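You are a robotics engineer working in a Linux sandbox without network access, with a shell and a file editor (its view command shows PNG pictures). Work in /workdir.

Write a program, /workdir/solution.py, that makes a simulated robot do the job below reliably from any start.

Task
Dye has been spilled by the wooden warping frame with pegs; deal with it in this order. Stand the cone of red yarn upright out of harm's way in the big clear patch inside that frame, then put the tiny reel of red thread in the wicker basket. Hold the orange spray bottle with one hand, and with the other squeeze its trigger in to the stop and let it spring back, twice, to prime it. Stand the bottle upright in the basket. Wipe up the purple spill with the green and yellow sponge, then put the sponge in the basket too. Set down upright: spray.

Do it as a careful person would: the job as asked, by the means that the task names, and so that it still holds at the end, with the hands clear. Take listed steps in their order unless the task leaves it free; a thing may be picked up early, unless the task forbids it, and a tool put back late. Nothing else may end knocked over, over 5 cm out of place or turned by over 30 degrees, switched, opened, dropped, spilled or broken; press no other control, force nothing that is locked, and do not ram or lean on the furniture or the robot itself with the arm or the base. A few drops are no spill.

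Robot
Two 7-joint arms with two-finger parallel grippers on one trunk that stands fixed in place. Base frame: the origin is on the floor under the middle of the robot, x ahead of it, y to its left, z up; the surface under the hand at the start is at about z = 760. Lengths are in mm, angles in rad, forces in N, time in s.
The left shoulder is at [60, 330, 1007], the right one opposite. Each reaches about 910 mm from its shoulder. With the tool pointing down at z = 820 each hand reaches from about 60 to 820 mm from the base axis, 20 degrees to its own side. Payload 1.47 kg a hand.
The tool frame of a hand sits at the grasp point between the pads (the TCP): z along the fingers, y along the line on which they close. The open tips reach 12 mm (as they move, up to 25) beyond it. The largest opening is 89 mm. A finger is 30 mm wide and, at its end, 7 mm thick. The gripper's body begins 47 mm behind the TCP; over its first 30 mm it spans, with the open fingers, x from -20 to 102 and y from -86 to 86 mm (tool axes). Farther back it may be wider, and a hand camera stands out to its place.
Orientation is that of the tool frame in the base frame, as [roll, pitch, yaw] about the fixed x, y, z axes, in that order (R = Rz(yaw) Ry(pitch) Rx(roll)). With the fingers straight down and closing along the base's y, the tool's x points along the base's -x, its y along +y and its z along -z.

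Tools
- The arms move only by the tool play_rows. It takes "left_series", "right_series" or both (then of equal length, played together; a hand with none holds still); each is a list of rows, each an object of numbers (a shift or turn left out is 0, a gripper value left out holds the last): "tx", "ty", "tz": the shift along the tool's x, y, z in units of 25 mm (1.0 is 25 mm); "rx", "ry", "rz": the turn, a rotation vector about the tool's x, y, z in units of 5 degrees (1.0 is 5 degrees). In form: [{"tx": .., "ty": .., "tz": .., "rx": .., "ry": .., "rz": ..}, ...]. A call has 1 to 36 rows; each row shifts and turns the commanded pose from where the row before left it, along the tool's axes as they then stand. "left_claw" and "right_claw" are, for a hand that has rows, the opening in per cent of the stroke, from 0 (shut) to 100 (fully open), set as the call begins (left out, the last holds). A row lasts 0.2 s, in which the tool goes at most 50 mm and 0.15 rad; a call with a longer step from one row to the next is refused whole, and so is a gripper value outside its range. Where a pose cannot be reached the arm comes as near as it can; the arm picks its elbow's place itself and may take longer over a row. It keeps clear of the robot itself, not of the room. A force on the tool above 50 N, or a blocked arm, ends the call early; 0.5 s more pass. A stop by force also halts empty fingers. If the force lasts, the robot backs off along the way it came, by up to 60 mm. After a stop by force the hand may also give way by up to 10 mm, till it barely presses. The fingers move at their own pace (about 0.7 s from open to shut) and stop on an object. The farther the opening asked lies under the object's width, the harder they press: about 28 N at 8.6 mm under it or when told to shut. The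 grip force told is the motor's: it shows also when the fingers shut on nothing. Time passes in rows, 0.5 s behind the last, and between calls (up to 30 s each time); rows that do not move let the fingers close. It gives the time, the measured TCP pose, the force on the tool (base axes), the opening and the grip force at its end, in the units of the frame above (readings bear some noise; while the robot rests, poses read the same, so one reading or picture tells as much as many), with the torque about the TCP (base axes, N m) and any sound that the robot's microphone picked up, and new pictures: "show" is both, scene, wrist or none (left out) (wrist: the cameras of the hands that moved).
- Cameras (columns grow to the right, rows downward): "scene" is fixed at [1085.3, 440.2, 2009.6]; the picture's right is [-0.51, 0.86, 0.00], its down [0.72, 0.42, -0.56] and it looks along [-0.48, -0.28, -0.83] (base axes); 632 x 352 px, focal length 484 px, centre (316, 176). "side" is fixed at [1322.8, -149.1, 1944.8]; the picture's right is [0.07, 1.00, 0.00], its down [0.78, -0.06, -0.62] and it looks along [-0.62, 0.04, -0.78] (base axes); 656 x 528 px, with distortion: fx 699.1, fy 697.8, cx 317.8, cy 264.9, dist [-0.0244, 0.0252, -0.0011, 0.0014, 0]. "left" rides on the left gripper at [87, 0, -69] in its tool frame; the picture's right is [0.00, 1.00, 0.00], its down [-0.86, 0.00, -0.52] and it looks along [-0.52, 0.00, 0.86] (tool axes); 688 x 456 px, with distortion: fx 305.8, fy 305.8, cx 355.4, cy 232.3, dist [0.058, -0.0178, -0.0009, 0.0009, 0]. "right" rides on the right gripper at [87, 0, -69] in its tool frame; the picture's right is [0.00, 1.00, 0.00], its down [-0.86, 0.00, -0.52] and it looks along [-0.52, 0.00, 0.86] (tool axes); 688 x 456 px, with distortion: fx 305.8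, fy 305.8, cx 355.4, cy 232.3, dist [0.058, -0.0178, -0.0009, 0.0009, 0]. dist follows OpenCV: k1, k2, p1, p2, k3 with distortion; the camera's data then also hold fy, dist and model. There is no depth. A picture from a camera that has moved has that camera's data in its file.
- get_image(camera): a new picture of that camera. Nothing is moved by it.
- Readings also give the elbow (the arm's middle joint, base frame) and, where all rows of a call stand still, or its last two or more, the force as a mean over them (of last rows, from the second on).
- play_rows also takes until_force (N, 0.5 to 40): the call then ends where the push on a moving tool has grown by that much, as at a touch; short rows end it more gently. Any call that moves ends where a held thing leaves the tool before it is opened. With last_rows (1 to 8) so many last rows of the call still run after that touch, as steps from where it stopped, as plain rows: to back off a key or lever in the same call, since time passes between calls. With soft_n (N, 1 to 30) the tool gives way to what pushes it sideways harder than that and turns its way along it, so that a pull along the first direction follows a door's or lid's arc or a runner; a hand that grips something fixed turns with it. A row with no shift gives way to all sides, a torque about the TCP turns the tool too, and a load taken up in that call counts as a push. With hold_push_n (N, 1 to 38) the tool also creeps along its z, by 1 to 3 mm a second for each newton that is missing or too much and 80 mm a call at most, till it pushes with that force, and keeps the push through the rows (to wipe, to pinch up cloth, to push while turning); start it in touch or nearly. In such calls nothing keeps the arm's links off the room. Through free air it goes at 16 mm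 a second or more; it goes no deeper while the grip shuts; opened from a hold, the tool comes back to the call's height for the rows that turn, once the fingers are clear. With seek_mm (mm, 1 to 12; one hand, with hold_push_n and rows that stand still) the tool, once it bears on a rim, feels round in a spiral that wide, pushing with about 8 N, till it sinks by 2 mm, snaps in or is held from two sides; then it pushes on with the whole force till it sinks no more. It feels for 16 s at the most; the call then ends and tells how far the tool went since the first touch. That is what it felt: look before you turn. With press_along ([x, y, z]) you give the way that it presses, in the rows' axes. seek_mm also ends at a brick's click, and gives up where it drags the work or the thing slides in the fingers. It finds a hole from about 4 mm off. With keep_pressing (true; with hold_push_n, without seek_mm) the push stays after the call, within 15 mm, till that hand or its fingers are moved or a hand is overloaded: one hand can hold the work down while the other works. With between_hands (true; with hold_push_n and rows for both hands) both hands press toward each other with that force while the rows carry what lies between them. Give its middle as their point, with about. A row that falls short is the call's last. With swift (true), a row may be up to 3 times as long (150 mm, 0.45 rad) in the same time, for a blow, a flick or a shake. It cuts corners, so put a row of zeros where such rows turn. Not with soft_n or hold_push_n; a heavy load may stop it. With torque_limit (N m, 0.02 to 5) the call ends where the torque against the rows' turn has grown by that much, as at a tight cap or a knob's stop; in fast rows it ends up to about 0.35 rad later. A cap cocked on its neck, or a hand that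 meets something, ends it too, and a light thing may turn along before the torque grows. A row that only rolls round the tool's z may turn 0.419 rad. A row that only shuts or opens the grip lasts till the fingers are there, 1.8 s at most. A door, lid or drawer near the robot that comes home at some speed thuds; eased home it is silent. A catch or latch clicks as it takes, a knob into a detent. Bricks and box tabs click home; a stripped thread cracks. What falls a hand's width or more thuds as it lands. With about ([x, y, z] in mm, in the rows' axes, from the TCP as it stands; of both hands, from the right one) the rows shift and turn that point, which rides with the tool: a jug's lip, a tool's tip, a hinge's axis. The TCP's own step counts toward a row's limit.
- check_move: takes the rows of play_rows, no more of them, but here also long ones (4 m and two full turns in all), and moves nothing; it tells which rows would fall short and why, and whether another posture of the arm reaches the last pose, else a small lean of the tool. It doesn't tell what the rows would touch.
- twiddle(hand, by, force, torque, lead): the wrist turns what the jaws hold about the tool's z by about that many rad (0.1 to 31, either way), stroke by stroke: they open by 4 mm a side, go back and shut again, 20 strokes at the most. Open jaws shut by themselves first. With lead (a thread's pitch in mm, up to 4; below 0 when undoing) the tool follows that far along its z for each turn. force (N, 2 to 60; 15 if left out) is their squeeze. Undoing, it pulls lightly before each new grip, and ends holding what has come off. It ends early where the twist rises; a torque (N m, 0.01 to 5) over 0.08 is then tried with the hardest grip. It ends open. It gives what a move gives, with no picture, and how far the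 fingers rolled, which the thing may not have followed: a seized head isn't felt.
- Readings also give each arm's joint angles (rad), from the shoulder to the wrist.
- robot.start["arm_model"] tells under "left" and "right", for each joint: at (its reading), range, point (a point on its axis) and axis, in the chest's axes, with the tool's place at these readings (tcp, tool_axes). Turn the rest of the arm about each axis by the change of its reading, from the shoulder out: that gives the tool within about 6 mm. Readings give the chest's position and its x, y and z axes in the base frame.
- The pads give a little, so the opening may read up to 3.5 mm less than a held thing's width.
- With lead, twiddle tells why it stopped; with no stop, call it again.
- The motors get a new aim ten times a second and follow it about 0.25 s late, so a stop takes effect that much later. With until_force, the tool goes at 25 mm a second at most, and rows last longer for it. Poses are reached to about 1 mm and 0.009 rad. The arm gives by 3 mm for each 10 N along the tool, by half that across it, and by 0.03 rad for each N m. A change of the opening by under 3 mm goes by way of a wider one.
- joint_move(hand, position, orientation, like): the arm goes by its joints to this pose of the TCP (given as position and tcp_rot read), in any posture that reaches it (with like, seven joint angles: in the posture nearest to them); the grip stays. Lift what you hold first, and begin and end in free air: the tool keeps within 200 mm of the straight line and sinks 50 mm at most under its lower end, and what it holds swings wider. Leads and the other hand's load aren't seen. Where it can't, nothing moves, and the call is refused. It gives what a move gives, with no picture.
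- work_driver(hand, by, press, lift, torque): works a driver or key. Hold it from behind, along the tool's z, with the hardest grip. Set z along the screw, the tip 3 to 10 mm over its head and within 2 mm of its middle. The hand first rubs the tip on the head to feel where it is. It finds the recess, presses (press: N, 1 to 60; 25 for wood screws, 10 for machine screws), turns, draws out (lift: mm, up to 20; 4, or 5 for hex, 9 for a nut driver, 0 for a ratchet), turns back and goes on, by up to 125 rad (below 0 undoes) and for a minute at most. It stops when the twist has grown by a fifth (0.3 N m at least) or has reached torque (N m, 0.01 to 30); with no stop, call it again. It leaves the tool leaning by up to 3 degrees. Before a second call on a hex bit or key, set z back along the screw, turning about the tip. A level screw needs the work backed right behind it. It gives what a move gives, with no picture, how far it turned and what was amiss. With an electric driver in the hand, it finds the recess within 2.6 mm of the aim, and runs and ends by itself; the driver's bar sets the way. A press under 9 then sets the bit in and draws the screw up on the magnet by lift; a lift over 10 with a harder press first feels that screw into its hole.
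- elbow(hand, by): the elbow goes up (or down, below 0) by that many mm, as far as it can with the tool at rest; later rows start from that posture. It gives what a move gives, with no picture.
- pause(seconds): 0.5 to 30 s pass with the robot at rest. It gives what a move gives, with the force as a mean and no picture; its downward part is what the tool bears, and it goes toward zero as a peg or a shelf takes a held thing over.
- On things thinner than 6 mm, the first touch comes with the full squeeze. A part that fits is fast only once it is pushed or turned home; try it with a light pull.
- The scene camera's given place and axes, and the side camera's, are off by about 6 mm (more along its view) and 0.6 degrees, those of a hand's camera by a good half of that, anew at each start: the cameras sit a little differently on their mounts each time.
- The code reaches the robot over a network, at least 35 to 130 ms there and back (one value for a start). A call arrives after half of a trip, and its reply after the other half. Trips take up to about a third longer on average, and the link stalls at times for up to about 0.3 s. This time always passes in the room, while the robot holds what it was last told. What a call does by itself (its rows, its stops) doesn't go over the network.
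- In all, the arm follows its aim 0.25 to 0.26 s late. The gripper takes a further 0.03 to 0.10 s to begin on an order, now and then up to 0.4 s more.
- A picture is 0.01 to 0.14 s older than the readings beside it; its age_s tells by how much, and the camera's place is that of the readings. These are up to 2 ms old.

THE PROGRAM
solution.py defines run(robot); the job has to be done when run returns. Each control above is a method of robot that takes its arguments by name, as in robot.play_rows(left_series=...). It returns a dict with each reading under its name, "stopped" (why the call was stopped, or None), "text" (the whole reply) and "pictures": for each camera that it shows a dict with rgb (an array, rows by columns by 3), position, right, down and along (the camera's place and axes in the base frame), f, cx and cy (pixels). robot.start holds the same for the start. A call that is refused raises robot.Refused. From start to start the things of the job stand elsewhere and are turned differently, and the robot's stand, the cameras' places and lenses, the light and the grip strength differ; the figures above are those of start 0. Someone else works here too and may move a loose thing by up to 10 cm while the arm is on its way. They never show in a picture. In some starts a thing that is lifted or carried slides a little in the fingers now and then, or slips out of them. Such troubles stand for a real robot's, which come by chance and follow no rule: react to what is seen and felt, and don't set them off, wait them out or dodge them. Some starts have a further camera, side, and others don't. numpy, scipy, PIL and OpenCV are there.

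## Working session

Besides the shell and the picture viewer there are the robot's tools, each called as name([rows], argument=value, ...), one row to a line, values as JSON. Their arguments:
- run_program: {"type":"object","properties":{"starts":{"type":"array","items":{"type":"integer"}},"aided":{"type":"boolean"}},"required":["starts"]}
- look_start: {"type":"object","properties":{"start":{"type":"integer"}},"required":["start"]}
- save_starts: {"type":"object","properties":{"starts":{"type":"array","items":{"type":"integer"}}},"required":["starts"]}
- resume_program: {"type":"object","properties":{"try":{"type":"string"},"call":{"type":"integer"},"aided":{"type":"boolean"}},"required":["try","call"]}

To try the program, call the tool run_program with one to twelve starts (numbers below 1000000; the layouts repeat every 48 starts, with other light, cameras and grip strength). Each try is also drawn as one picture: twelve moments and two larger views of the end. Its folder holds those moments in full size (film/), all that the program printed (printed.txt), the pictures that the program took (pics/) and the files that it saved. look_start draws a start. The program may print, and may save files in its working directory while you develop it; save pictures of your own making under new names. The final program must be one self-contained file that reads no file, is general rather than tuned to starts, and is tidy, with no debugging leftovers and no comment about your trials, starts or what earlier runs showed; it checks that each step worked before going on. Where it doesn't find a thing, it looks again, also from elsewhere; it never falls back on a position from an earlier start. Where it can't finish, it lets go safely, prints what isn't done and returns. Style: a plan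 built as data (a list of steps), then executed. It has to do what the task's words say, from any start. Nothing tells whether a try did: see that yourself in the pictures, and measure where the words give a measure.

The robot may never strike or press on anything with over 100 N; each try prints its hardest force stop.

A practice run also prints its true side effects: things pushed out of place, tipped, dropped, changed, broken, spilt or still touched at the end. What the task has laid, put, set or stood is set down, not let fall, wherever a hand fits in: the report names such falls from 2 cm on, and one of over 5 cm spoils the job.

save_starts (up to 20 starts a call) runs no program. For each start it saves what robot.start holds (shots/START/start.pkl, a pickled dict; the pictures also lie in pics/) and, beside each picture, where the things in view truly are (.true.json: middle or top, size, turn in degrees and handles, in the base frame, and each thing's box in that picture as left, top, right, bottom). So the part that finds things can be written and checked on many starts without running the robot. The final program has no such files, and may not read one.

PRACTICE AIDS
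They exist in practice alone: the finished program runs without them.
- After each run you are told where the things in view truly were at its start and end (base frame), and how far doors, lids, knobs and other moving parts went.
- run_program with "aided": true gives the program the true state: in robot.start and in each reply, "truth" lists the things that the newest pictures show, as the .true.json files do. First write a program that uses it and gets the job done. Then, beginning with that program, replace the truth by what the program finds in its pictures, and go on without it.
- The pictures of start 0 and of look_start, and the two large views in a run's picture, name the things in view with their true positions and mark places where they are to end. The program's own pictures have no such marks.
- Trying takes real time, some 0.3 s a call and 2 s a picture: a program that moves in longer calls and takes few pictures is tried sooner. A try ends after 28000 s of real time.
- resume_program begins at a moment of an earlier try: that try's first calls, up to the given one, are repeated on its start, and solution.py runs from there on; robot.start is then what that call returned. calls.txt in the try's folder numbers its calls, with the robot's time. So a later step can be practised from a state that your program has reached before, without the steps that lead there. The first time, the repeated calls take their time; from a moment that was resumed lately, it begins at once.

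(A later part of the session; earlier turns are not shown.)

```bash
cd /workdir; cat src/d_body.py src/e_find.py src/f_arm.py
```

```text
# --------------------------------------------------------------------------------- the robot's body

WRIST_BEHIND, WRIST_ASIDE, ARM_LENGTH = 247.0, 76.0, 649.0
CAMERA = np.array([87.0, 0.0, -69.0])
FAR = 30.0  # a gap that is wide enough for anything


def finger_reach(opening):
    """How far the fingertips stand out beyond the TCP."""
    return float(np.interp(opening, (24, 55, 89), (24.5, 21, 12)))


@lru_cache
def hand_parts(opening):
    """The gripper and its camera, in the tool frame."""
    pad, tip = opening / 2, finger_reach(opening)
    knuckle = (np.interp(opening, (24, 55, 89), (62, 74, 87)), -np.interp(opening, (24, 55, 89), (43, 53, 68)))
    finger = [(pad, tip), (pad + 7, tip), (pad + 11, tip - 30), (pad + 12, tip - 40), (pad, tip - 40)]
    link = [(pad, tip - 40), (pad + 14, tip - 39), (pad + 33, tip - 56), knuckle, (50, -95), (15, -75)]
    parts = [Part("hand", [(x, side * y, z) for x in (-15, 15) for y, z in outline])
             for side in (1, -1) for outline in (finger, link)]
    return (
        *parts,
        Part("hand", box((-25, 25), (-30, 30), (-47,)), box((-37, 37), (-52, 52), (-85, -155))),
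        Part("hand", box((-60, -30), (-20, 20), (-84, -121))),
        Part("hand", slab([(97, -67), (110, -87), (85, -103), (36, -128), (36, -112), (72, -79)], 16)),
        Part("hand", ring(-155, 50, count=8), ring(-190, 50, count=8)))


@lru_cache
def hand_points(opening):
    return np.vstack([part.surface(7 if index < 4 else 11) for index, part in enumerate(hand_parts(opening))])


@lru_cache
def thing_points(shape):
    return np.vstack([part.surface(8) for part in shape.parts])


FOREARM = Part("arm", box((-45, 220), (-65, 65), (-187, -230)))
FOREARM_POINTS = FOREARM.surface(20)


@lru_cache(maxsize=16)
def distances(parts):
    """How far the cells of a grid lie from some parts, up to FAR; and where the grid begins."""
    corners = np.vstack([part.corners for part in parts])
    first = corners.min(0) - FAR - 2 * CELL
    field = np.full(((corners.max(0) + FAR - first) / CELL).astype(int) + 3, FAR, np.float32)
    for part in parts:
        low, high = (((part.middle + side * (part.half + FAR) - first) / CELL).astype(int) for side in (-1, 1))
        x, y, z = np.ix_(*[np.float32(start + CELL * np.arange(a, b)) for start, a, b in zip(first, low, high)])
        outside = reduce(np.maximum, (a * x + b * y + d + c * z for a, b, c, d in np.float32(part.planes)))
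        window = tuple(map(slice, low, high))
        field[window] = np.minimum(field[window], outside)
    return field, first


def clearance(points, bodies):
    """The least distance, up to FAR, from points to (parts, pose) pairs; negative inside them."""
    least = FAR
    for parts, at in bodies:
        field, first = distances(parts)
        cells = at[:3, :3].T @ points.T - (at[:3, 3] @ at[:3, :3] + first - CELL / 2)[:, None]
        cells = np.ravel_multi_index((cells / CELL).astype(int), field.shape, mode="clip")
        least = min(least, float(field.take(cells).min()))
    return least


# ---------------------------------------------------------------------------------- finding things

BENCH = ((120, 900), (-720, 470))
HAND_ROOM = 66.0  # what stands in the frame is taller than its rails, so it is given a wider berth


def on_bench(point):
    return all(low < value < high for value, (low, high) in zip(point, BENCH))


def level_grid(xs, ys, height):
    """A grid of points, one to a CELL."""
    x, y = np.meshgrid(np.arange(*xs, CELL), np.arange(*ys, CELL), indexing="ij")
    return np.dstack([x, y, np.full_like(x, height)])


def settle(shape, at, views, **steps):
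    """Fit a thing that slides and turns on its floor."""
    return fit(shape, at, views, turns=() if shape.spins(at) else (Z,), **steps)


def loosen(shape, at, views, **steps):
    """Fit a thing that may lie anyhow."""
    return fit(shape, at, views, shifts=np.eye(3), turns=at[:3, :2 if len(shape.alike) > 2 else 3].T, **steps)


def most_likely(shape, guesses, views, count):
    """The rough fits from the best few guesses."""
    guesses = sorted(guesses, key=lambda at: -sum(view.score(shape, at) for view in views))
    return [settle(shape, at, views, step=16, finest=4) for at in guesses[:count]]


def best(fits):
    return max(fits, key=lambda entry: entry[1], default=(None, 0.0))


def turned_round(at):
    """The bottle facing the other way, which only its head tells apart."""
    turned = at @ pose(axes=turn(Z, 180))
    return shifted(turned, Z * (BOTTLE.heights(at).min() - BOTTLE.heights(turned).min()))


def search(shape, views, floor_at):
    """The resting pose that fits best wherever a patch of the thing's colour lies, with its score."""
    spots = []
    for view in views:
        for pixel, rest in product(view.blobs(shape.key, shape.radius / 3), shape.rests[:2]):
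            spot = view.on_level(pixel, min(shape.centre(shape.resting(Z, 0, rest))[2], TABLE + 85))[0]
            if on_bench(spot) and all(np.linalg.norm(spot - other) > shape.radius / 4 for other in spots):
                spots.append(spot)
    fits = []
    for rest in shape.rests:
        headings = [0] if shape.spins(rest) else range(0, shape.period, 30)
        guesses = [shape.resting(spot, heading, rest, floor_at(spot)) for spot in spots for heading in headings]
        fits += most_likely(shape, guesses, views, 4)
    fits = [at for at, _ in sorted(fits, key=lambda entry: -entry[1])[:3]]
    if shape is BOTTLE:
        fits += map(turned_round, fits[:1])
    return best(settle(shape, at, views, step=4) for at in fits)


def search_leaning(shape, near, views):
    """The pose that fits best for a thing that leans on something, about where a resting pose is."""
    guesses = []
    for heading, tilt, spin, rise in product(range(0, 360, 45), (25, 55, 80), range(0, shape.period, 60), (0, 40)):
        if spin == 0 or len(shape.alike) <= 2:
            at = shape.resting(shape.centre(near), heading, turn(Y, tilt) @ turn(Z, spin), TABLE + rise)
            ray = min(views, key=lambda view: np.linalg.norm(view.origin - at[:3, 3])).origin - shape.centre(near)
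            guesses.append(shifted(at, ray * (1, 1, 0) * (shape.centre(at) - shape.centre(near))[2] / ray[2]))
    guesses = sorted(guesses, key=lambda at: -sum(view.score(shape, at) for view in views))
    rough = best(loosen(shape, at, views, step=16, finest=4) for at in [near, *guesses[:6]])[0]
    return loosen(shape, rough, views, step=4)


def search_frame(views):
    guesses = [pose((x, y, TABLE)) for x in range(450, 800, 30) for y in range(-250, 200, 40)]
    return settle(FRAME, best(most_likely(FRAME, guesses, views, 3))[0], views, step=4, finest=1)[0]


def clear_patch(frame, views):
    """The middle of the widest stretch of bare table inside the frame, and the room round it."""
    grid = placed(frame, level_grid(*FRAME_INSIDE, 0))
    bare = np.zeros(grid.shape[:2], bool)
    for view in views:  # the table glares here and there, but nothing stands where any view sees past to it
        table = view.without([(FRAME.parts, frame)], 4).open * (view.value < 0.36) * (view.saturation < 0.3)
        bare |= np.any([view.sample(table, grid + height * Z) > 0.5 for height in (0, 50, 100)], axis=0)
    free = np.uint8(cv2.GaussianBlur(np.float32(bare), (0, 0), 20 / CELL) > 0.4)
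    to_things = cv2.distanceTransform(free, cv2.DIST_L2, 5)
    to_rails = cv2.distanceTransform(np.pad(np.ones_like(free), 1), cv2.DIST_L2, 5)[1:-1, 1:-1]
    room = np.minimum(to_rails * CELL, to_things * CELL - HAND_ROOM)
    stretches = cv2.connectedComponents((room > 0.9 * room.max()).astype(np.uint8))[1]
    return grid[stretches == stretches.flat[room.argmax()]].mean(0), float(room.max())


def dye_in(views, xs, ys):
    """The points of the table within these spans that are stained."""
    grid = level_grid(xs, ys, TABLE)
    stained = np.max([view.sample(view.match("purple") * view.open, grid) for view in views], axis=0) > 0.5
    speck = cv2.getStructuringElement(cv2.MORPH_CROSS, (3, 3))
    return grid[cv2.morphologyEx(np.uint8(stained), cv2.MORPH_OPEN, speck) > 0]


# ---------------------------------------------------------------------------------------- the arms

HIGH = TABLE + 270  # at this height an empty hand passes over everything


class Trouble(Exception):
    """Something did not go as planned."""


@dataclass(frozen=True, eq=False)
class Hold:
    """A way to hold a thing."""
    shape: Shape
    grip: Grip
    tool: np.ndarray  # the tool's pose in the thing's frame

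    def way_out(self, at):
        """The direction in which the open hand leaves the thing at this pose."""
        return at[:3, :3] @ unit(self.tool[:3, 2] * (-1, -1, 0)) if self.grip.sideways else Z

    def clear_of(self, at):
        """The tool's pose from which the hand comes to the thing at this pose, and to which it draws back."""
        tool, way = at @ self.tool, self.way_out(at)
        return shifted(tool, way * (max(HIGH - tool[2, 3], 70) if way[2] > 0.7 else 70))

    def clears_floor(self, at):
        tips = placed(at @ self.tool, hand_points(round(self.grip.width)))
        return tips[:, 2].min() > self.shape.heights(at).min() + 3


@lru_cache
def holds_of(shape):
    """Each grip of a thing, at each lean about its closing line that leaves the fingers room."""
    holds = []
    for grip, lean in [(grip, lean) for grip in shape.grips for lean in grip.leans]:
        y, z = np.array(grip.across, float), turn(grip.across, lean) @ grip.along
        hold = Hold(shape, grip, pose(grip.point - grip.back * z, np.c_[np.cross(y, z), y, z]))
        way = hold.way_out(np.eye(4)) if grip.sideways else -z
        if min(clearance(placed(shifted(hold.tool, way * back), hand_points(grip.opening)),
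                         [(shape.obstacles, np.eye(4))]) for back in (0, 15, 30)) > 1.5:
            holds.append(hold)
    return holds


class Arm:
    """One arm: where it is, what it holds and how it is moved."""

    def __init__(self, room, side):
        robot = room.robot
        self.room, self.robot, self.side, self.sign = room, robot, side, SIDES[side]
        self.shoulder = np.add(robot.start["chest position"], robot.start["arm_model"][side]["point"][0])
        self.hold = None
        self.snags = 0        # how often its load could not be brought to a goal
        self.shaken = False   # whether its load has just slid or touched something
        self.clicked = False  # whether a click was heard in its latest move
        self.note(robot.start)
        self.aim = self.at

    def note(self, reading):
        axes = Rotation.from_euler("xyz", reading[f"{self.side}_tcp_rot"]).as_matrix()
        self.at = pose(reading[f"{self.side}_position"], axes)
        self.width = reading[f"{self.side}_gripper_width"]
        self.squeeze = reading[f"{self.side}_grasp_force"]
        self.elbow = np.array(reading[f"{self.side}_elbow"])

    def load_at(self):
        return self.at @ inverse(self.hold.tool)

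    def load_fits(self, at, views):
        """Fits of the load in which it has swung in the fingers from a pose, slid, or done both."""
        x, y, z = self.at[:3, :3].T
        return [fit(self.hold.shape, at, views, shifts, turns, pivot=self.at[:3, 3], step=4)
                for shifts, turns in (((), (y,)), ((x, z), ()), ((x, z), (y,)))]

    def note_load(self, at):
        self.hold = Hold(self.hold.shape, self.hold.grip, inverse(at) @ self.at)

    def hand(self):
        return hand_parts(round(self.width)), self.at

    def forearm(self):
        cube = box(*[(-60, 60)] * 3)
        return [Part("arm", cube + self.elbow, cube + placed(self.at, -WRIST_BEHIND * Z))], np.eye(4)

    def points(self, tool, opening):
        """Points on the hand and the near end of the forearm, for a pose of the tool."""
        toward = tool[:3, :3].T @ (self.shoulder + 250 * Z - tool[:3, 3])
        wrist = pose(axes=turn(Z, np.degrees(np.arctan2(toward[1], toward[0]))))
        return np.vstack([placed(tool, hand_points(opening)), placed(tool @ wrist, FOREARM_POINTS)])

    def bearing(self, tools):
        """The heading from the wrist to the shoulder."""
        toward = self.shoulder - tools[..., :3, 3] + WRIST_BEHIND * tools[..., :3, 2]
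        return np.degrees(np.arctan2(toward[..., 1], toward[..., 0]))

    def twist(self, tools):
        """How far the last joint has turned the camera from facing the shoulder; it cannot pass -30."""
        heading = np.arctan2(tools[..., 1, 0] + tools[..., 0, 1], tools[..., 0, 0] - tools[..., 1, 1])
        return (self.sign * (np.degrees(heading) - self.bearing(tools)) + 30) % 360 - 30

    def stretch(self, tools):
        """The distance from the shoulder to the wrist."""
        toward = self.shoulder - tools[..., :3, 3] + WRIST_BEHIND * tools[..., :3, 2]
        along = np.sum(toward * tools[..., :3, 2], axis=-1)
        return np.hypot(along, np.sqrt(np.maximum(np.sum(toward ** 2, axis=-1) - along ** 2, 0)) - WRIST_ASIDE)

    def effort(self, tools):
        """What it costs to bring the tool to these poses; infinite where the arm cannot."""
        stretch, twist, across = self.stretch(tools), self.twist(tools), -self.sign * tools[..., 1, 3]
        wrist = tools[..., :2, 3] - WRIST_BEHIND * tools[..., :2, 2]
        to_other_shoulder = np.linalg.norm(wrist - self.shoulder[:2] * (1, -1), axis=-1)
        cost = (np.interp(stretch, (50, 200, 300, ARM_LENGTH - 80, ARM_LENGTH - 15), (140, 20, 0, 0, 20))
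                + np.interp(twist, (0, 90, 180, 260, 305), (25, 2, 0, 2, 25))
                + np.interp(across, (50, 270), (0, 20))
                + np.interp(to_other_shoulder, (160, 190, 260), (200, 50, 0)))
        return np.where((stretch < ARM_LENGTH - 15) & (twist > 0) & (twist < 305) & (across < 270), cost, np.inf)

    def strain(self, tools):
        """The same for a hand that comes down from above, and had better point down."""
        raised = tools.copy()
        raised[..., 2, 3] = np.maximum(tools[..., 2, 3] + 170, HIGH)
        tilt = np.degrees(np.arccos(np.clip(-tools[..., 2, 2], -1, 1)))
        cost = (tilt / 11) ** 2 + 80 * np.abs(tools[..., 2, 1]) - 20 * np.minimum(tools[..., 2, 0], 0)
        return np.where(tilt < 72, cost + np.maximum(self.effort(tools), self.effort(raised)), np.inf)

    def path(self, start, waypoints, stride, swing):
        """Poses along straight lines, turning the way round that the last joint can."""
        poses = [start]
        for end in waypoints:
            start, change = poses[-1], end[:3, :3] @ poses[-1][:3, :3].T
            yaw = np.degrees(np.arctan2(change[1, 0] - change[0, 1], change[0, 0] + change[1, 1]))
            needed = self.sign * (self.twist(end) - self.twist(start)) + wrapped(self.bearing(end)
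                                                                               - self.bearing(start))
            if angle(start, end) > 10:
                yaw = needed + wrapped(yaw - needed)
            tip = Rotation.from_matrix(turn(Z, -yaw) @ change).as_rotvec()
            count = int(max(distance(start, end) / stride, np.hypot(yaw, np.degrees(np.linalg.norm(tip))) / swing)) + 1
            poses += [pose(start[:3, 3] + share * (end - start)[:3, 3],
                           turn(Z, share * yaw) @ cv2.Rodrigues(share * tip)[0] @ start[:3, :3])
                      for share in np.arange(1, count + 1) / count]
        return poses

    @staticmethod
    def rows(poses):
        steps = [inverse(a) @ b for a, b in zip(poses, poses[1:])]
        values = [[*step[:3, 3] / 25, *Rotation.from_matrix(step[:3, :3]).as_rotvec(degrees=True) / 5]
                  for step in steps]
        return [dict(zip(("tx", "ty", "tz", "rx", "ry", "rz"), map(float, row))) for row in values]

    def reaches(self, waypoints):
        rows = self.rows(self.path(self.aim, waypoints, 200, 45))[:36]
        try:
            return "every row is in reach" in self.robot.check_move(**{f"{self.side}_series": rows})["text"]
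        except self.robot.Refused:
            return False

    def play(self, rows, **options):
        """Play rows; tell why they were stopped, if they were."""
        reply = self.robot.play_rows(**{f"{self.side}_series": rows}, **options)
        for arm in self.room.arms:
            arm.note(reply)
        self.clicked = "click" in reply["text"]
        if reply["stopped"] or "hold_push_n" in options:
            self.aim = self.at
        return reply["stopped"]

    def raise_elbow(self, if_under=260):
        """Put the elbow up, out of the way of the things, if it has sunk to under some height over the shoulder."""
        if self.elbow[2] < self.shoulder[2] + if_under:
            self.note(self.robot.elbow(hand=self.side, by=float(self.shoulder[2] + 285 - self.elbow[2])))
            self.aim = self.at

    def grips(self, grip):
        return self.squeeze > 2.5 and abs(self.width - grip.width) < grip.width / 4

    def check_grip(self):
        """Fail if the grip on the load has gone slack; shut the fingers again to see whether it is still there."""
        if not self.hold or self.grips(self.hold.grip):
            return
        shape, grip = self.hold.shape, self.hold.grip
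        self.fingers(grip.squeeze)
        if self.grips(grip):
            self.shaken = True
            raise Trouble(f"the {shape.name} slid in the fingers")
        self.room.lose(shape, self.load_at())
        self.hold = None
        raise Trouble(f"the {shape.name} slipped out of the fingers")

    def move(self, *waypoints, stride=None, **options):
        """Go through the waypoints. Tell whether a touch that was asked for ended the move."""
        stride = stride or (25 if self.hold else 40)
        poses = self.path(self.aim, waypoints, stride, 5.5 if self.hold else 8)
        for first in range(0, len(poses) - 1, 36):
            leg = poses[first:first + 37]
            self.aim = leg[-1]
            stopped = self.play(self.rows(leg), **options)
            self.check_grip()
            if stopped and "as was asked" in stopped:
                return True
            if stopped:
                self.snags += 1
                raise Trouble(f"the {self.side} arm {stopped}")
        missed = distance(self.at, waypoints[-1]), angle(self.at, waypoints[-1])
        if missed[0] > 2.5 or missed[1] > 1:
            self.aim = self.at
        if missed[0] > 15 or missed[1] > 5:
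            self.snags += 1
            raise Trouble(f"the {self.side} arm fell short")
        return False

    def feel(self, target, force=6.0, stride=5):
        """Go slowly to a pose where nothing should be in the way."""
        if self.move(target, stride=stride, until_force=force):
            raise Trouble(f"the {self.side} hand touched something")

    def fingers(self, opening):
        self.play([{"tx": 0.0}] * 2, **{f"{self.side}_claw": min(100.0, opening / 0.89)})

    def let_go(self, opening):
        self.hold = None
        self.fingers(opening)
```

run_program(starts=[184,1093,1012,1005,1049,1003,1059,1061,1027,1097,1001,1008])

```text
start 184: the simulator could not run this start; take another

start 1093: the simulator could not run this start; take another

start 1012: the program ran to its end; ended at 513 s after 214 calls; force stops 0; side effects: none; picture: runs/038_start1012/film.png
truly, at the start (base frame, mm): small yarn cone middle [439.0, 61.0, 847.0], turned -135.0 degrees; space inside the warping board top [750.0, 120.0, 760.0], turned -90.0 degrees; thread spool middle [291.0, -218.0, 781.0], turned -164.0 degrees; wicker basket middle [391.0, 274.0, 805.0], turned -143.0 degrees; stain remover spray middle [455.0, -392.0, 872.0], turned 30.0 degrees; stain remover spray trigger middle [428.0, -408.0, 940.0], turned to -0.0 degrees (shut 0.0, open 20.0); basket top [391.0, 274.0, 768.0], turned -143.0 degrees; sponge middle [303.0, -66.0, 776.0]; taut yarn hank middle [626.0, 0.0, 813.0], turned -90.0 degrees
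truly, at the end (base frame, mm): small yarn cone middle [746.0, 91.0, 848.0], turned -76.0 degrees; space inside the warping board top [750.0, 120.0, 760.0], turned -90.0 degrees; thread spool middle [379.0, 216.0, 789.0], turned 171.0 degrees; wicker basket middle [390.0, 274.0, 805.0], turned -143.0 degrees; stain remover spray middle [337.0, 273.0, 880.0], turned 82.0 degrees; stain remover spray trigger middle [333.0, 243.0, 948.0], turned to -0.0 degrees (shut 0.0, open 20.0); basket top [390.0, 274.0, 768.0], turned -143.0 degrees; sponge middle [418.0, 269.0, 784.0]
truly, parts that move: stain remover spray trigger turns from 0 (shut) to 20 (open) degrees: -0 at the start, -0 to 20 on the way, -0 at the end
---------------------------------------------------------------------------------------------------------------------------------------------------------------------------------------------------------------------------------------------------------------------------------------------------------------------------------------------------------------------------------------------------------------------------------------------------------------------------------------------------------------------------------------------------------------------------------------------------------------------------------------------------------------------------------------------------------------------------------------------------------------------------------------------------------------------------------------------------------------------------------------------------------------------------------------------------------------------------------------------------------------------------------------------------------------------------------------------------------------------------------------------------------------------------------------------------------------------------------------------------------------------------------------------------------------------------------------------------------------------------------------------------------------------------------------------------------------------------------------------------------------------------------------------------------------------------------------------------------------------------------------------------------------------------------------------------------------------------------------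-------------------------------------------------------------------------------------------------------------------------------------------------------------------------------------------------------------------------------------------------------------------------------------------------------------------------------------------------------------------------------------------------------------------------------------------------------------------------------------------------------------------------------------------------------------------------------------------------------------------------------------------------------------------------------------------------------------------------------------------------------------------------------
#18 the frame and its clear patch are not to be seen | #214 The job is done.

start 1005: the simulator could not run this start; take another

start 1049: the simulator could not run this start; take another

start 1003: the simulator could not run this start; take another

start 1059: the simulator could not run this start; take another

start 1061: the program ran to its end; ended at 486 s after 215 calls; force stops 0; side effects: none; picture: runs/038_start1061/film.png
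truly, at the start (base frame, mm): small yarn cone middle [464.0, 99.0, 847.0], turned 164.0 degrees; space inside the warping board top [700.0, 120.0, 760.0], turned -90.0 degrees; thread spool middle [446.0, -178.0, 781.0], turned -61.0 degrees; wicker basket middle [350.0, 308.0, 805.0], turned 165.0 degrees; stain remover spray middle [259.0, -203.0, 782.0], turned -38.0 degrees; stain remover spray trigger middle [194.0, -238.0, 775.0], turned to -0.0 degrees (shut 0.0, open 20.0); basket top [350.0, 308.0, 768.0], turned 165.0 degrees; sponge middle [288.0, 58.0, 776.0]; taut yarn hank middle [576.0, 0.0, 813.0], turned -90.0 degrees
truly, at the end (base frame, mm): small yarn cone middle [686.0, 97.0, 847.0], turned 175.0 degrees; space inside the warping board top [700.0, 120.0, 760.0], turned -90.0 degrees; thread spool middle [386.0, 257.0, 789.0], turned -69.0 degrees; wicker basket middle [350.0, 308.0, 805.0], turned 165.0 degrees; stain remover spray middle [312.0, 277.0, 880.0], turned 120.0 degrees; stain remover spray trigger middle [327.0, 251.0, 948.0], turned to -0.0 degrees (shut 0.0, open 20.0); basket top [350.0, 308.0, 768.0], turned 165.0 degrees; sponge middle [375.0, 323.0, 784.0]; yarn scale tare button middle [544.0, 755.0, 781.0], slid to -0.0 (shut 0.0, open 2.0)
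truly, parts that move: stain remover spray trigger turns from 0 (shut) to 20 (open) degrees: -0 at the start, -0 to 20 on the way, -0 at the end; yarn scale tare button slides from 0 (shut) to 2 (open) mm: -0 at the start, -0 to -0 on the way, -0 at the end
-----------------------------------------------------------------------------------------------------------------------------------------------------------------------------------------------------------------------------------------------------------------------------------------------------------------------------------------------------------------------------------------------------------------------------------------------------------------------------------------------------------------------------------------------------------------------------------------------------------------------------------------------------------------------------------------------------------------------------------------------------------------------------------------------------------------------------------------------------------------------------------------------------------------------------------------------------------------------------------------------------------------------------------------------------------------------------------------------------------------------------------------------------------------------------------------------------------------------------------------------------------------------------------------------------------------------------------------------------------------------------------------------------------------------------------------------------------------------------------------------------------------------------------------------------------------------------------------------------------------------------------------------------------------------------------------------------------------------------------------------------------------------------------------------------------------------------------------------------------------------------------------------------------------------------------------------------------------------------------------------------------------------------------------------------------------------------------------------------------------------------------------------------------------------------------------------------------------------------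--------------------------------------------------------------------------------------------------------------------------------------------------------------------------------------------------------------------------------
#28 the cone of red yarn touched something on its way | #81 the reel of red thread slipped out of the fingers | #215 The job is done.

start 1027: the simulator could not run this start; take another

start 1097: the simulator could not run this start; take another

start 1001: the simulator could not run this start; take another

start 1008: the simulator could not run this start; take another
```

```bash
cd /workdir; ls runs | tail -8; ls runs/038_*; df -h /workdir /tmp | cat; free -g; nproc; uptime; ps aux --sort=-%cpu | head -8; du -sh runs shots pics dev
```

```text
038_start1012
038_start1027
038_start1049
038_start1059
038_start1061
038_start1093
038_start1097
038_start184
runs/038_start1001:
pics
printed.txt
solution.py

runs/038_start1003:
pics
printed.txt
solution.py

runs/038_start1005:
pics
printed.txt
solution.py

runs/038_start1008:
pics
printed.txt
solution.py

runs/038_start1012:
calls.txt
film
film.png
looks.pkl
pics
printed.txt
solution.py

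runs/038_start1027:
pics
printed.txt
solution.py

runs/038_start1049:
pics
printed.txt
solution.py

runs/038_start1059:
pics
printed.txt
solution.py

runs/038_start1061:
calls.txt
film
film.png
looks.pkl
pics
printed.txt
solution.py

runs/038_start1093:
pics
printed.txt
solution.py

runs/038_start1097:
pics
printed.txt
solution.py

runs/038_start184:
pics
printed.txt
solution.py
Filesystem      Size  Used Avail Use% Mounted on
/dev/vda        252G  7.7G   74G  10% /
/dev/vda        252G  7.7G   74G  10% /
               total        used        free      shared  buff/cache   available
Mem:               3           0           3           0           0           3
Swap:              0           0           0
2
 00:49:50 up 11:52,  0 users,  load average: 0.13, 3.49, 12.12
USER       PID %CPU %MEM    VSZ   RSS TTY      STAT START   TIME COMMAND
root        51  0.8  0.0      0     0 ?        S    Dec22   5:51 [kswapd0]
root         1  0.5  0.3  66852 14604 ?        S<Ll Dec22   3:46 /process_api --firecracker-init --addr 0.0.0.0:2024 --max-ws-buffer-size 32768 --block-local-connections --log-vsock-port 5002 --control-vsock-port 5001 --listen-vsock-port 2024 --tcp-readiness-only --auth-required
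root     18609  0.2  0.0      0     0 ?        I    00:38   0:01 [kdamond.0]
root       353  0.0  0.0      0     0 ?        I<   Dec22   0:38 [kworker/1:1H-kblockd]
root     18247  0.0  0.0      0     0 ?        I    00:37   0:00 [kworker/0:2-cgroup_pidlist_destroy]
root     18240  0.0  0.0      0     0 ?        I    00:37   0:00 [kworker/1:1-cgroup_pidlist_destroy]
5.2G	runs
838M	shots
4.0K	pics
20M	dev
```

```bash
cd /workdir; cat src/g_room.py; cat dev/debug.py dev/lg.sh
```

```text
# ---------------------------------------------------------------------------------------- the room

LOOSE = (CONE, BOTTLE, BASKET, SPONGE, REEL)
TALL = (CONE, BOTTLE)
CLOSE = 380.0  # from this near, a hand's camera places things well enough to grip them
LOOKOUTS = ((400, -150), (400, 150), (400, -450), (600, -250), (600, 200), (280, 0))


class Room:
    """Where the things are, and the ways of the hands between them."""

    def __init__(self, robot):
        self.robot = robot
        self.arms = [Arm(self, side) for side in SIDES]
        self.at = {}         # the pose in which each thing was seen last
        self.range = {}      # how far away the camera was that gave this pose
        self.seen = set()    # the things that the latest look showed
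        self.fallen = set()  # the things that have fallen since they were held last, and may lean on others
        self.tried = []      # the arms and holds that had better not be tried again
        self.blocked = []    # the goals on the way to which something was met
        self.strokes = 0     # how often the trigger has been squeezed
        self.wipes = 0       # how often the sponge has been brought down on the spill
        self.patch = None    # the middle of the frame's clear patch
        self.dye = np.empty((0, 3))
        self.scene_error = np.zeros(2)

    def other(self, arm):
        return self.arms[arm is self.arms[0]]

    def nearest(self, point):
        return min(self.arms, key=lambda arm: np.linalg.norm(arm.shoulder - point))

    def holder(self, shape):
        return next((arm for arm in self.arms if arm.hold and arm.hold.shape is shape), None)

    def bodies(self, but=None):
        return [(shape.obstacles, at) for shape, at in self.at.items()
                if shape is not but and not self.holder(shape)]

    def in_basket(self, point, margin=0):
        return BASKET in self.at and np.abs(placed(inverse(self.at[BASKET]), point)[:2]).max() < 75 - margin

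    def floor_at(self, point):
        return TABLE + BASKET_FLOOR * self.in_basket(point)

    def drop(self, shape, at, as_if_from=CLOSE):
        """Note that a thing now rests on the floor under this pose."""
        self.at[shape] = shifted(at, Z * (self.floor_at(shape.centre(at)) - shape.heights(at).min()))
        self.range[shape] = as_if_from

    def lose(self, shape, at):
        """Note that a thing has fallen from this pose."""
        self.drop(shape, at, np.inf)
        self.fallen.add(shape)
        self.seen = set()

    # Looking

    def view(self, camera, picture=None):
        """A picture with the robot's hands and arms left out."""
        picture = picture or self.robot.get_image(camera=camera)["pictures"][camera]
        view = View(picture, near=camera != "scene")
        view.centre += 0 if view.near else self.scene_error
        return view.without([arm.hand() for arm in self.arms]
                            + [arm.forearm() for arm in self.arms if arm.side != camera], 9 if view.near else 4)

    def align_scene(self):
        """Find by how many pixels the scene camera is off, from the things that the hands' cameras have placed."""
        view = self.view("scene")
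        centre = view.centre

        def score(shift):
            view.centre = centre + shift
            return sum(view.score(shape, at) for shape, at in self.at.items() if self.range.get(shape, 0) < 700)
        self.scene_error = self.scene_error + climb(score, 2, 4, 0.5)[0]

    def look(self, *cameras, pictures=None):
        """Take pictures and bring the poses up to date. Give the views, with the loose things left out."""
        views = [self.view(camera, (pictures or {}).get(camera)) for camera in cameras]
        for arm in self.arms:
            if arm.hold and arm.side in cameras:
                self.check_hold(arm, views[cameras.index(arm.side)])
            if arm.hold:
                views = [view.without([(arm.hold.shape.parts, arm.load_at())], 12) for view in views]
        self.seen = set()
        for shape in LOOSE:
            if not self.holder(shape):
                self.locate(shape, views)
        return [view.without([(shape.parts, self.at[shape]) for shape in self.seen], 3) for view in views]

    @staticmethod
    def check_hold(arm, view):
        """Follow a thing that has clearly moved in the fingers, by the simplest change that fits."""
        shape, fits = arm.hold.shape, arm.load_fits(arm.load_at(), [view])
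        now, score = max(zip(fits, (1, 1, 0.95)), key=lambda entry: entry[0][1] * entry[1])[0]
        gain = score - view.score(shape, arm.load_at())
        if gain > max(0.2 * score, 2500) and quality(shape, now, [view]) > 0.6:
            arm.note_load(now)

    def unhidden(self, shape, at, views):
        """The views without the pieces of other things that may hide a thing at this pose."""
        corners = placed(at, shape.corners)
        return [view.without([([part for part in parts
                                if part.may_hide(placed(inverse(there), corners), placed(inverse(there), view.origin))],
                               there) for parts, there in self.bodies(but=shape)], 2) for view in views]

    def locate(self, shape, views):
        """Follow a thing from where it was; if it is not there, search the views for it."""
        fits, known = [], self.at.get(shape)
        good, fair = (0.5, 0.35) if shape is REEL else (0.75, 0.55)
        if known is not None:
            clear = self.unhidden(shape, known, views)
            if len(views) == 1 and view_range(shape, known, clear) == np.inf:
                return
            at, score = (loosen if shape.leans(known) else settle)(shape, known, clear, step=4)
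            if shape is BOTTLE and (twin := settle(shape, turned_round(known), clear))[1] > 1.06 * abs(score) + 200:
                known, (at, score), self.range[shape] = twin[0], twin, np.inf
            moved = np.linalg.norm(shape.centre(at) - shape.centre(known))
            away = view_range(shape, known, clear)
            telling = (score - sum(view.score(shape, known) for view in clear) >= score * moved / shape.radius / 2
                       and (moved < 15 or quality(shape, at, clear) > quality(shape, known, clear)))
            at, moved = (at, moved) if telling else (known, 0)
            needed = fair if away > 2 * max(self.range[shape], CLOSE) else good
            if moved < np.clip(away / 30, 10, 45) and quality(shape, at, clear) > needed and not shape.leans(at):
                if telling and away < max(self.range[shape], CLOSE):
                    self.at[shape], self.range[shape] = at, away
                self.seen.add(shape)
                return
            fits.append(at)
        others = [(other.parts, self.at[other]) for other in self.seen - {shape, BASKET}]
        rest = [view.without(others, 2) for view in views]
        found = search(shape, rest, (lambda point: TABLE) if shape is BASKET else self.floor_at)[0]
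        fits += [] if found is None else [settle(shape, found, self.unhidden(shape, found, rest), step=2)[0]]
        at = max(fits, key=lambda at: self.merit(shape, at, rest), default=None)
        if at is None:
            return
        if shape in self.fallen:
            near = [view for view in self.unhidden(shape, at, rest) if view.near]
            if near and shape.leans(leaning := search_leaning(shape, at, near)[0]):
                at = max(at, leaning, key=lambda at: self.merit(shape, at, rest))
        clear = self.unhidden(shape, at, rest)
        if self.merit(shape, at, rest) > 0 and quality(shape, at, clear) > fair:
            self.at[shape], self.range[shape] = at, view_range(shape, at, clear)
            self.seen.add(shape)

    def merit(self, shape, at, views):
        """A pose's score; one that leans counts for less, and only if there is something to lean on."""
        score = sum(view.score(shape, at) for view in self.unhidden(shape, at, views))
        if not shape.leans(at):
            return score
        propped = clearance(placed(at, thing_points(shape)), self.bodies(but=shape)) < 12
        return 0.87 * score * (propped and shape.heights(at).min() > TABLE - 12)

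    def survey(self):
        """Draw the empty hands back and look with every camera."""
        for arm in self.arms:
            self.park(arm)
        return self.look("scene", *SIDES)

    def look_at(self, point, arm=None, height=400):
        """Look down on a point of the table with a hand's camera."""
        arm = arm or self.nearest(point)
        self.park(self.other(arm))
        outward = np.degrees(np.arctan2(*(point - arm.shoulder)[1::-1]))
        tools = []
        for tilt in (15, 30, 0, 45, -15, 60):
            tool = tool_pose((0, 0, 0), outward, tilt)
            ray = tool[:3, :3] @ turn(Y, -20) @ Z
            tools.append(shifted(tool, point + ray * height / ray[2] - tool[:3, :3] @ CAMERA))
        for tool in sorted(tools, key=lambda tool: max(arm.effort(tool), 6)):
            if arm.effort(tool) < np.inf and arm.reaches(self.route(arm, arm.aim, tool, arm.hold)):
                self.travel(arm, tool)
                break
        return self.look(arm.side)

    def find(self, shape):
        """Make sure that a thing's pose is fresh, looking from more and more places."""
        if shape not in self.seen and not self.holder(shape):
            self.survey()
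        last = [shape.centre(self.at[shape])[:2]] if shape in self.at else []
        for x, y in [*last, *LOOKOUTS]:
            if shape in self.seen or self.holder(shape):
                return
            self.look_at(np.array([x, y, TABLE]))
        if shape not in self.seen:
            self.at.pop(shape, None)
            raise Trouble(f"the {shape.name} is not to be seen")

    # Moving

    def route(self, arm, start, end, hold):
        """Waypoints up, across and down, just high enough to pass everything. A load stays low while it can."""
        bodies = self.bodies(but=hold and hold.shape) + [(hand_parts(89), self.other(arm).at)]
        load = placed(inverse(hold.tool), thing_points(hold.shape)) if hold else np.empty((0, 3))

        def free(tool, gap=22):
            cloud = np.vstack([arm.points(tool, round(arm.width)), placed(tool, load)])
            return cloud[:, 2].min() > TABLE + 8 and clearance(cloud, bodies) > gap

        if hold:
            level = shifted(end, Z * (start - end)[2, 3])
            start = [start, *takewhile(free, arm.path(start, [level], 30, 15))][-1]
        near = distance(start, end) < 60 and angle(start, end) < 20
        lowest = max(start[2, 3], end[2, 3]) if near else start[2, 3] if hold else HIGH
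        for gap, height in product((22, 10, 0), np.arange(lowest, max(lowest + 1, HIGH + 200), 15)):
            first, last = (shifted(at, Z * max(height - at[2, 3], 0)) for at in (start, end))
            if hold:
                first = shifted(first, Z * (last - first)[2, 3])
            if all(free(tool, gap) for tool in arm.path(first, [last], 30, 15)):
                return [start, first, last, end]
        raise Trouble(f"the {arm.side} hand has no free way")

    def travel(self, arm, end):
        """Go to a pose by a free way. A tall load goes slowly, lest it drag its foot and be levered over."""
        care = {"until_force": 4.0} if arm.hold and arm.hold.shape in TALL else {}
        if arm.move(*self.route(arm, arm.aim, end, arm.hold), **care):
            arm.shaken = True
            raise Trouble(f"the {arm.hold.shape.name} touched something on its way")
        arm.raise_elbow(if_under=60)

    def park(self, arm):
        """Take an empty hand out to its side, from where its camera overlooks the table."""
        rest = tool_pose((350, arm.sign * 510, 1100), arm.sign * 90, 0)
        if not arm.hold and distance(arm.aim, rest) > 20:
            self.travel(arm, rest)
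            arm.raise_elbow()




# ======================================================================== DEV ONLY
import time as _time, traceback as _tb, sys as _sys
_plain_run = run
_MAX = 520
import builtins as _b
_notes=[]
def print(*a,**k):
    t=' '.join(map(str,a))
    if not t.startswith((' ','==','-')): _notes.append(f"#{_S['n']} {t.split(': ',1)[-1][:110]}")
    elif 'check_move' in t[:22]: _notes.append(f"#{_S['n']} cm")
    _b.print(*a,**k)
_S = {"truth": {}, "n": 0, "clock": 0, "pics": 0, "looks": []}
def _true_poses(tr):
    out={}
    def c(n): return np.array(tr[n]['centre'],float)
    def up(shape,n,add=0):
        if n in tr and tr[n].get('tilt',0)<3:
            ax=turn(Z,tr[n]['yaw']+add); out[shape]=pose(c(n)-ax@shape.middle,ax)
    up(CONE,'small yarn cone'); up(REEL,'thread spool'); up(BASKET,'wicker basket'); up(BOTTLE,'stain remover spray',180)
    if 'sponge' in tr and 'corners' in tr['sponge']:
        k=np.array(tr['sponge']['corners'])[:,:2]; e=[k[1]-k[0],k[2]-k[1]]; e=max(e,key=np.linalg.norm)
        ax=turn(Z,np.degrees(np.arctan2(e[1],e[0]))); out[SPONGE]=pose(c('sponge')-ax@SPONGE.middle,ax)
    return out
_NAMES={CONE:'small yarn cone',REEL:'thread spool',BASKET:'wicker basket',BOTTLE:'stain remover spray',SPONGE:'sponge'}
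def _r(v,n=0): return np.round(np.asarray(v,float),n).tolist() if n else np.round(np.asarray(v,float)).astype(int).tolist()
class _Cap(BaseException): pass
class _Log:
    def __init__(s, robot):
        s._r=robot; s.start=robot.start; s.Refused=robot.Refused
        _S['truth']={t['name']:t for t in robot.start.get('truth') or []}
    def __getattr__(s, name):
        f=getattr(s._r,name)
        def call(**k):
            who=' <'.join(fr.name for fr in _tb.extract_stack()[-2:-6:-1] if fr.name not in ('play','<genexpr>','<listcomp>','w'))
            try: r=f(**k)
            except s.Refused as e:
                print('   REFUSED',name,e); raise
            _S['n']+=1
            if _S['n']>_MAX: raise _Cap('too many calls')
            if r.get('truth'): _S['truth'].update({t['name']:t for t in r['truth']}); _S['fresh']=list(_S.get('fresh',[]))+[t['name'] for t in r['truth']]
            _S['pics']+=name=='get_image'
            if name=='play_rows':
                for h in SIDES:
                    if h+'_series' in k:
                        ax=Rotation.from_euler('xyz',r[h+'_tcp_rot']).as_matrix()
                        o={a:(b if not isinstance(b,float) else round(b,1)) for a,b in k.items() if 'series' not in a and a!='press_along'}
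                        print(f"  #{_S['n']} t={r.get('clock',0):.0f} {h[0]} {len(k[h+'_series'])}r {o or ''} at {_r(r[h+'_position'])} tilt {slant(-ax[:,2]):.0f} w {r[h+'_gripper_width']:.1f} g {r[h+'_grasp_force']:.0f} F {_r(r[h+'_contact_force'],1)} el {_r(r[h+'_elbow'])} [{who}]", ('STOP '+str(r['stopped'])[:110].replace('the force on the tool changed by as much as was asked; the commanded pose now lies on the row','touch')) if r['stopped'] else '', ' '.join(l for l in r['text'].split('\n') if 'sound' in l or 'heard' in l or 'microph' in l))
            elif name=='check_move':
                if 'every row is in reach' not in r['text']: print(f"  #{_S['n']} check_move",r['text'][:400])
            elif name=='elbow': print(f"  #{_S['n']} elbow {k} -> {_r(r[k['hand']+'_elbow'])}",r['stopped'] or '')
            elif name=='get_image': print(f"  #{_S['n']} image {k['camera']} [{who}]")
            return r
        return call
_look=Room.look
def _dlook(room,*cams,**k):
    before={s:a for s,a in room.at.items()}; holds=[a.hold for a in room.arms]
    rec=dict(range={s.name:a for s,a in room.range.items()},cams=cams,start=bool(k),first=_S['pics'],before={s.name:a for s,a in before.items()},arms=[(a.at,a.width,a.elbow,a.hold and (a.hold.shape.name,a.hold.shape.grips.index(a.hold.grip),a.hold.tool)) for a in room.arms])
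    t=_time.process_time(); v=_look(room,*cams,**k)
    rec['truth']=dict(_S['truth']); rec['fresh']=set(_S.pop('fresh',())); rec['n']=_S['n']; _S['looks'].append(rec)
    T=_true_poses(_S['truth']); out=[]
    for s in LOOSE:
        arm=room.holder(s)
        if arm or s in room.seen:
            at=arm.load_at() if arm else room.at[s]; c=s.centre(at)
            txt=f"{s.name.split()[0 if s is not BOTTLE and s is not BASKET else 1]}{'*' if arm else ''}{_r(c)}"
            if slant(at[:3,2])>3: txt+=f" sl{slant(at[:3,2]):.0f}"
            tt=_S['truth'].get(_NAMES[s])
            if tt and 'centre' in tt:
                txt+=f" e{_r(c-np.array(tt['centre']))}"
                if tt.get('tilt',0)>2: txt+=f" Tsl{tt['tilt']:.0f}"
            if s in T and len(s.alike)<5 and slant(at[:3,2])<3:
                d=np.degrees(np.arctan2(at[1,0],at[0,0])-np.arctan2(T[s][1,0],T[s][0,0])); txt+=f" a{(d+s.period/2)%s.period-s.period/2:.0f}"
            out.append(txt)
    print(f"     look {cams} {_time.process_time()-t:.1f}s:", '; '.join(out), 'HOLD CHANGED' if holds!=[a.hold for a in room.arms] else '', _S.pop('gain',''))
    return v
Room.look=_dlook
_nl=Arm.note_load
def _dnl(arm,now):
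    at=arm.load_at(); sh=arm.hold.shape
    print(f"     refit d{_r(sh.centre(now)-sh.centre(at))} a{angle(now,at):.0f}")
    _nl(arm,now)
Arm.note_load=_dnl
_carry=carry_out
def _loud(f):
    def w(room,*a):
        try: return f(room,*a)
        except (Trouble,room.robot.Refused): raise
        except Exception as e: print('BUG',repr(e),' <'.join(f'{fr.name}:{fr.lineno}' for fr in _tb.extract_tb(e.__traceback__)[::-1])); raise
    return w
recover=_loud(recover)
def carry_out(room,text,action,*a):
    print('==',text); t=_time.process_time(); r=_carry(room,text,_loud(action),*a)
    print('   done' if r else '   FAILED', f'cpu {_time.process_time()-t:.0f}s', 'dye',len(room.dye)*4, 'patch',room.patch is not None and _r(room.patch))
    return r
def run(robot):
    try: _plain_run(_Log(robot))
    except (Exception,_Cap) as e: print('CRASH',repr(e),' <'.join(f'{fr.name}:{fr.lineno}' for fr in _tb.extract_tb(e.__traceback__)[::-1]))
    import pickle; pickle.dump(_S['looks'],open('looks.pkl','wb'))
    _b.print('-'*2560); _b.print(' | '.join(_notes)[:900])
#!/bin/bash
# lg.sh run from to width
grep -v " image " /workdir/runs/$1/printed.txt | grep -v "^-----" | sed -e 's/ el \[[^]]*\]//' -e "s/'until_force'/uf/" -e "s/'left_claw'\|'right_claw'/claw/" | awk -v a=${2:-0} -v b=${3:-9999} '{ if (match($0,/^  #[0-9]+/)) n=substr($0,4,RLENGTH-3)+0; if (n>=a && n<=b) print }' | sed -E "s, <[a-z_]+\],],; s,STOP stopped in row ([0-9]+) .[a-z]+ hand.: the force on the tool ch.*,TOUCH\1,; s/, /,/g; s/ +/ /g" | cut -c1-${4:-220}
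```

```bash
cd /workdir; for s in 184 1093 1005 1049 1003 1059 1027 1097 1001 1008; do echo "== $s: $(wc -l < runs/038_start$s/printed.txt) lines, $(ls runs/038_start$s/pics | wc -l) pics"; tail -2 runs/038_start$s/printed.txt | cut -c1-200; ls -l --time-style=full-iso runs/038_start$s | awk '{print $7,$9}' | tr '\n' ' '; echo; done; dmesg 2>/dev/null | tail -8
```

```text
== 184: 13 lines, 16 pics
  #10 image left [view <look <_dlook <look_at]
     look ('left',) 0.1s: cone[493, 58, 847]  
  00:05:53.957730993 pics 00:05:54.336687607 printed.txt 00:05:05.701491078 solution.py 
== 1093: 13 lines, 16 pics
  #10 image left [view <look <_dlook <look_at]
     look ('left',) 0.1s:   
  00:05:52.696546331 pics 00:05:52.808687543 printed.txt 00:05:07.032882410 solution.py 
== 1005: 37 lines, 32 pics
  #29 image left [view <look <_dlook <set_down]
     look ('left',) 205.6s: cone*[794, 97, 860]  
  00:07:06.743653684 pics 00:38:55.064771151 printed.txt 00:04:17.714060204 solution.py 
== 1049: 36 lines, 32 pics
  #28 t=74 l 26r {'until_force': 4.0} at [792, 107, 925] tilt 40 w 64.2 g 22 F [-0.6, 0.4, -0.8] el [306, 357, 1172] [move <travel <set_down]  
  #29 image left [view <look <_dlook <set_down]
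  00:06:50.320689968 pics 00:06:57.380690266 printed.txt 00:04:18.825825759 solution.py 
== 1003: 12 lines, 16 pics
  #9 t=27 l 19r  at [601, 56, 1056] tilt 30 w 88.9 g 0 F [-0.3, -0.5, 0.1] el [127, 303, 1296] [move <travel <look_at]  
  #10 image left [view <look <_dlook <look_at]
  00:05:55.908234808 pics 00:05:55.952687675 printed.txt 00:05:06.902626867 solution.py 
== 1059: 51 lines, 40 pics
     look ('scene', 'left', 'right') 0.3s: cone[794, 51, 847]; bottle[478, -368, 872]; basket[381, 251, 804]; sponge[411, -173, 776]; reel[388, 98, 782]  
  #41 t=90 l 2r {'left_claw': 67.4} at [349, 507, 1099] tilt 0 w 59.8 g 0 F [0.1, 0.3, -0.5] el [-41, 336, 1286] [fingers <take <take_for]  
  00:05:52.124234062 pics 00:06:25.996688943 printed.txt 00:03:34.032681689 solution.py 
== 1027: 50 lines, 40 pics
  #39 image right [view <look <_dlook <survey]
     look ('scene', 'left', 'right') 178.5s: cone[792, 46, 847]; bottle[450, -239, 872]; basket[459, 251, 804]; sponge[394, 0, 776]; reel[388, -274, 782]  
  00:05:57.652687747 pics 00:38:55.768771181 printed.txt 00:03:35.452830607 solution.py 
== 1097: 13 lines, 16 pics
  #10 image left [view <look <_dlook <look_at]
     look ('left',) 0.1s: reel[460, -191, 782]  
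  00:05:53.164732936 pics 00:05:53.308687564 printed.txt 00:05:05.596816913 solution.py 
== 1001: 37 lines, 32 pics
  #29 image left [view <look <_dlook <set_down]
     look ('left',) 167.2s: cone*[788, 104, 861]  
  00:06:42.676689646 pics 00:38:55.028771149 printed.txt 00:04:17.379646685 solution.py 
== 1008: 51 lines, 40 pics
     look ('scene', 'left', 'right') 0.4s: cone[740, 65, 847]; bottle[322, -448, 872]; basket[360, 254, 804]; sponge[328, 13, 776]; reel[455, -264, 782]  
  #41 t=89 l 2r {'left_claw': 67.4} at [351, 510, 1099] tilt 0 w 59.8 g 0 F [0.5, 0.1, 0.4] el [-31, 325, 1290] [fingers <take <take_for]  
  00:05:51.467458592 pics 00:06:06.288688111 printed.txt 00:03:34.196356508 solution.py 
```

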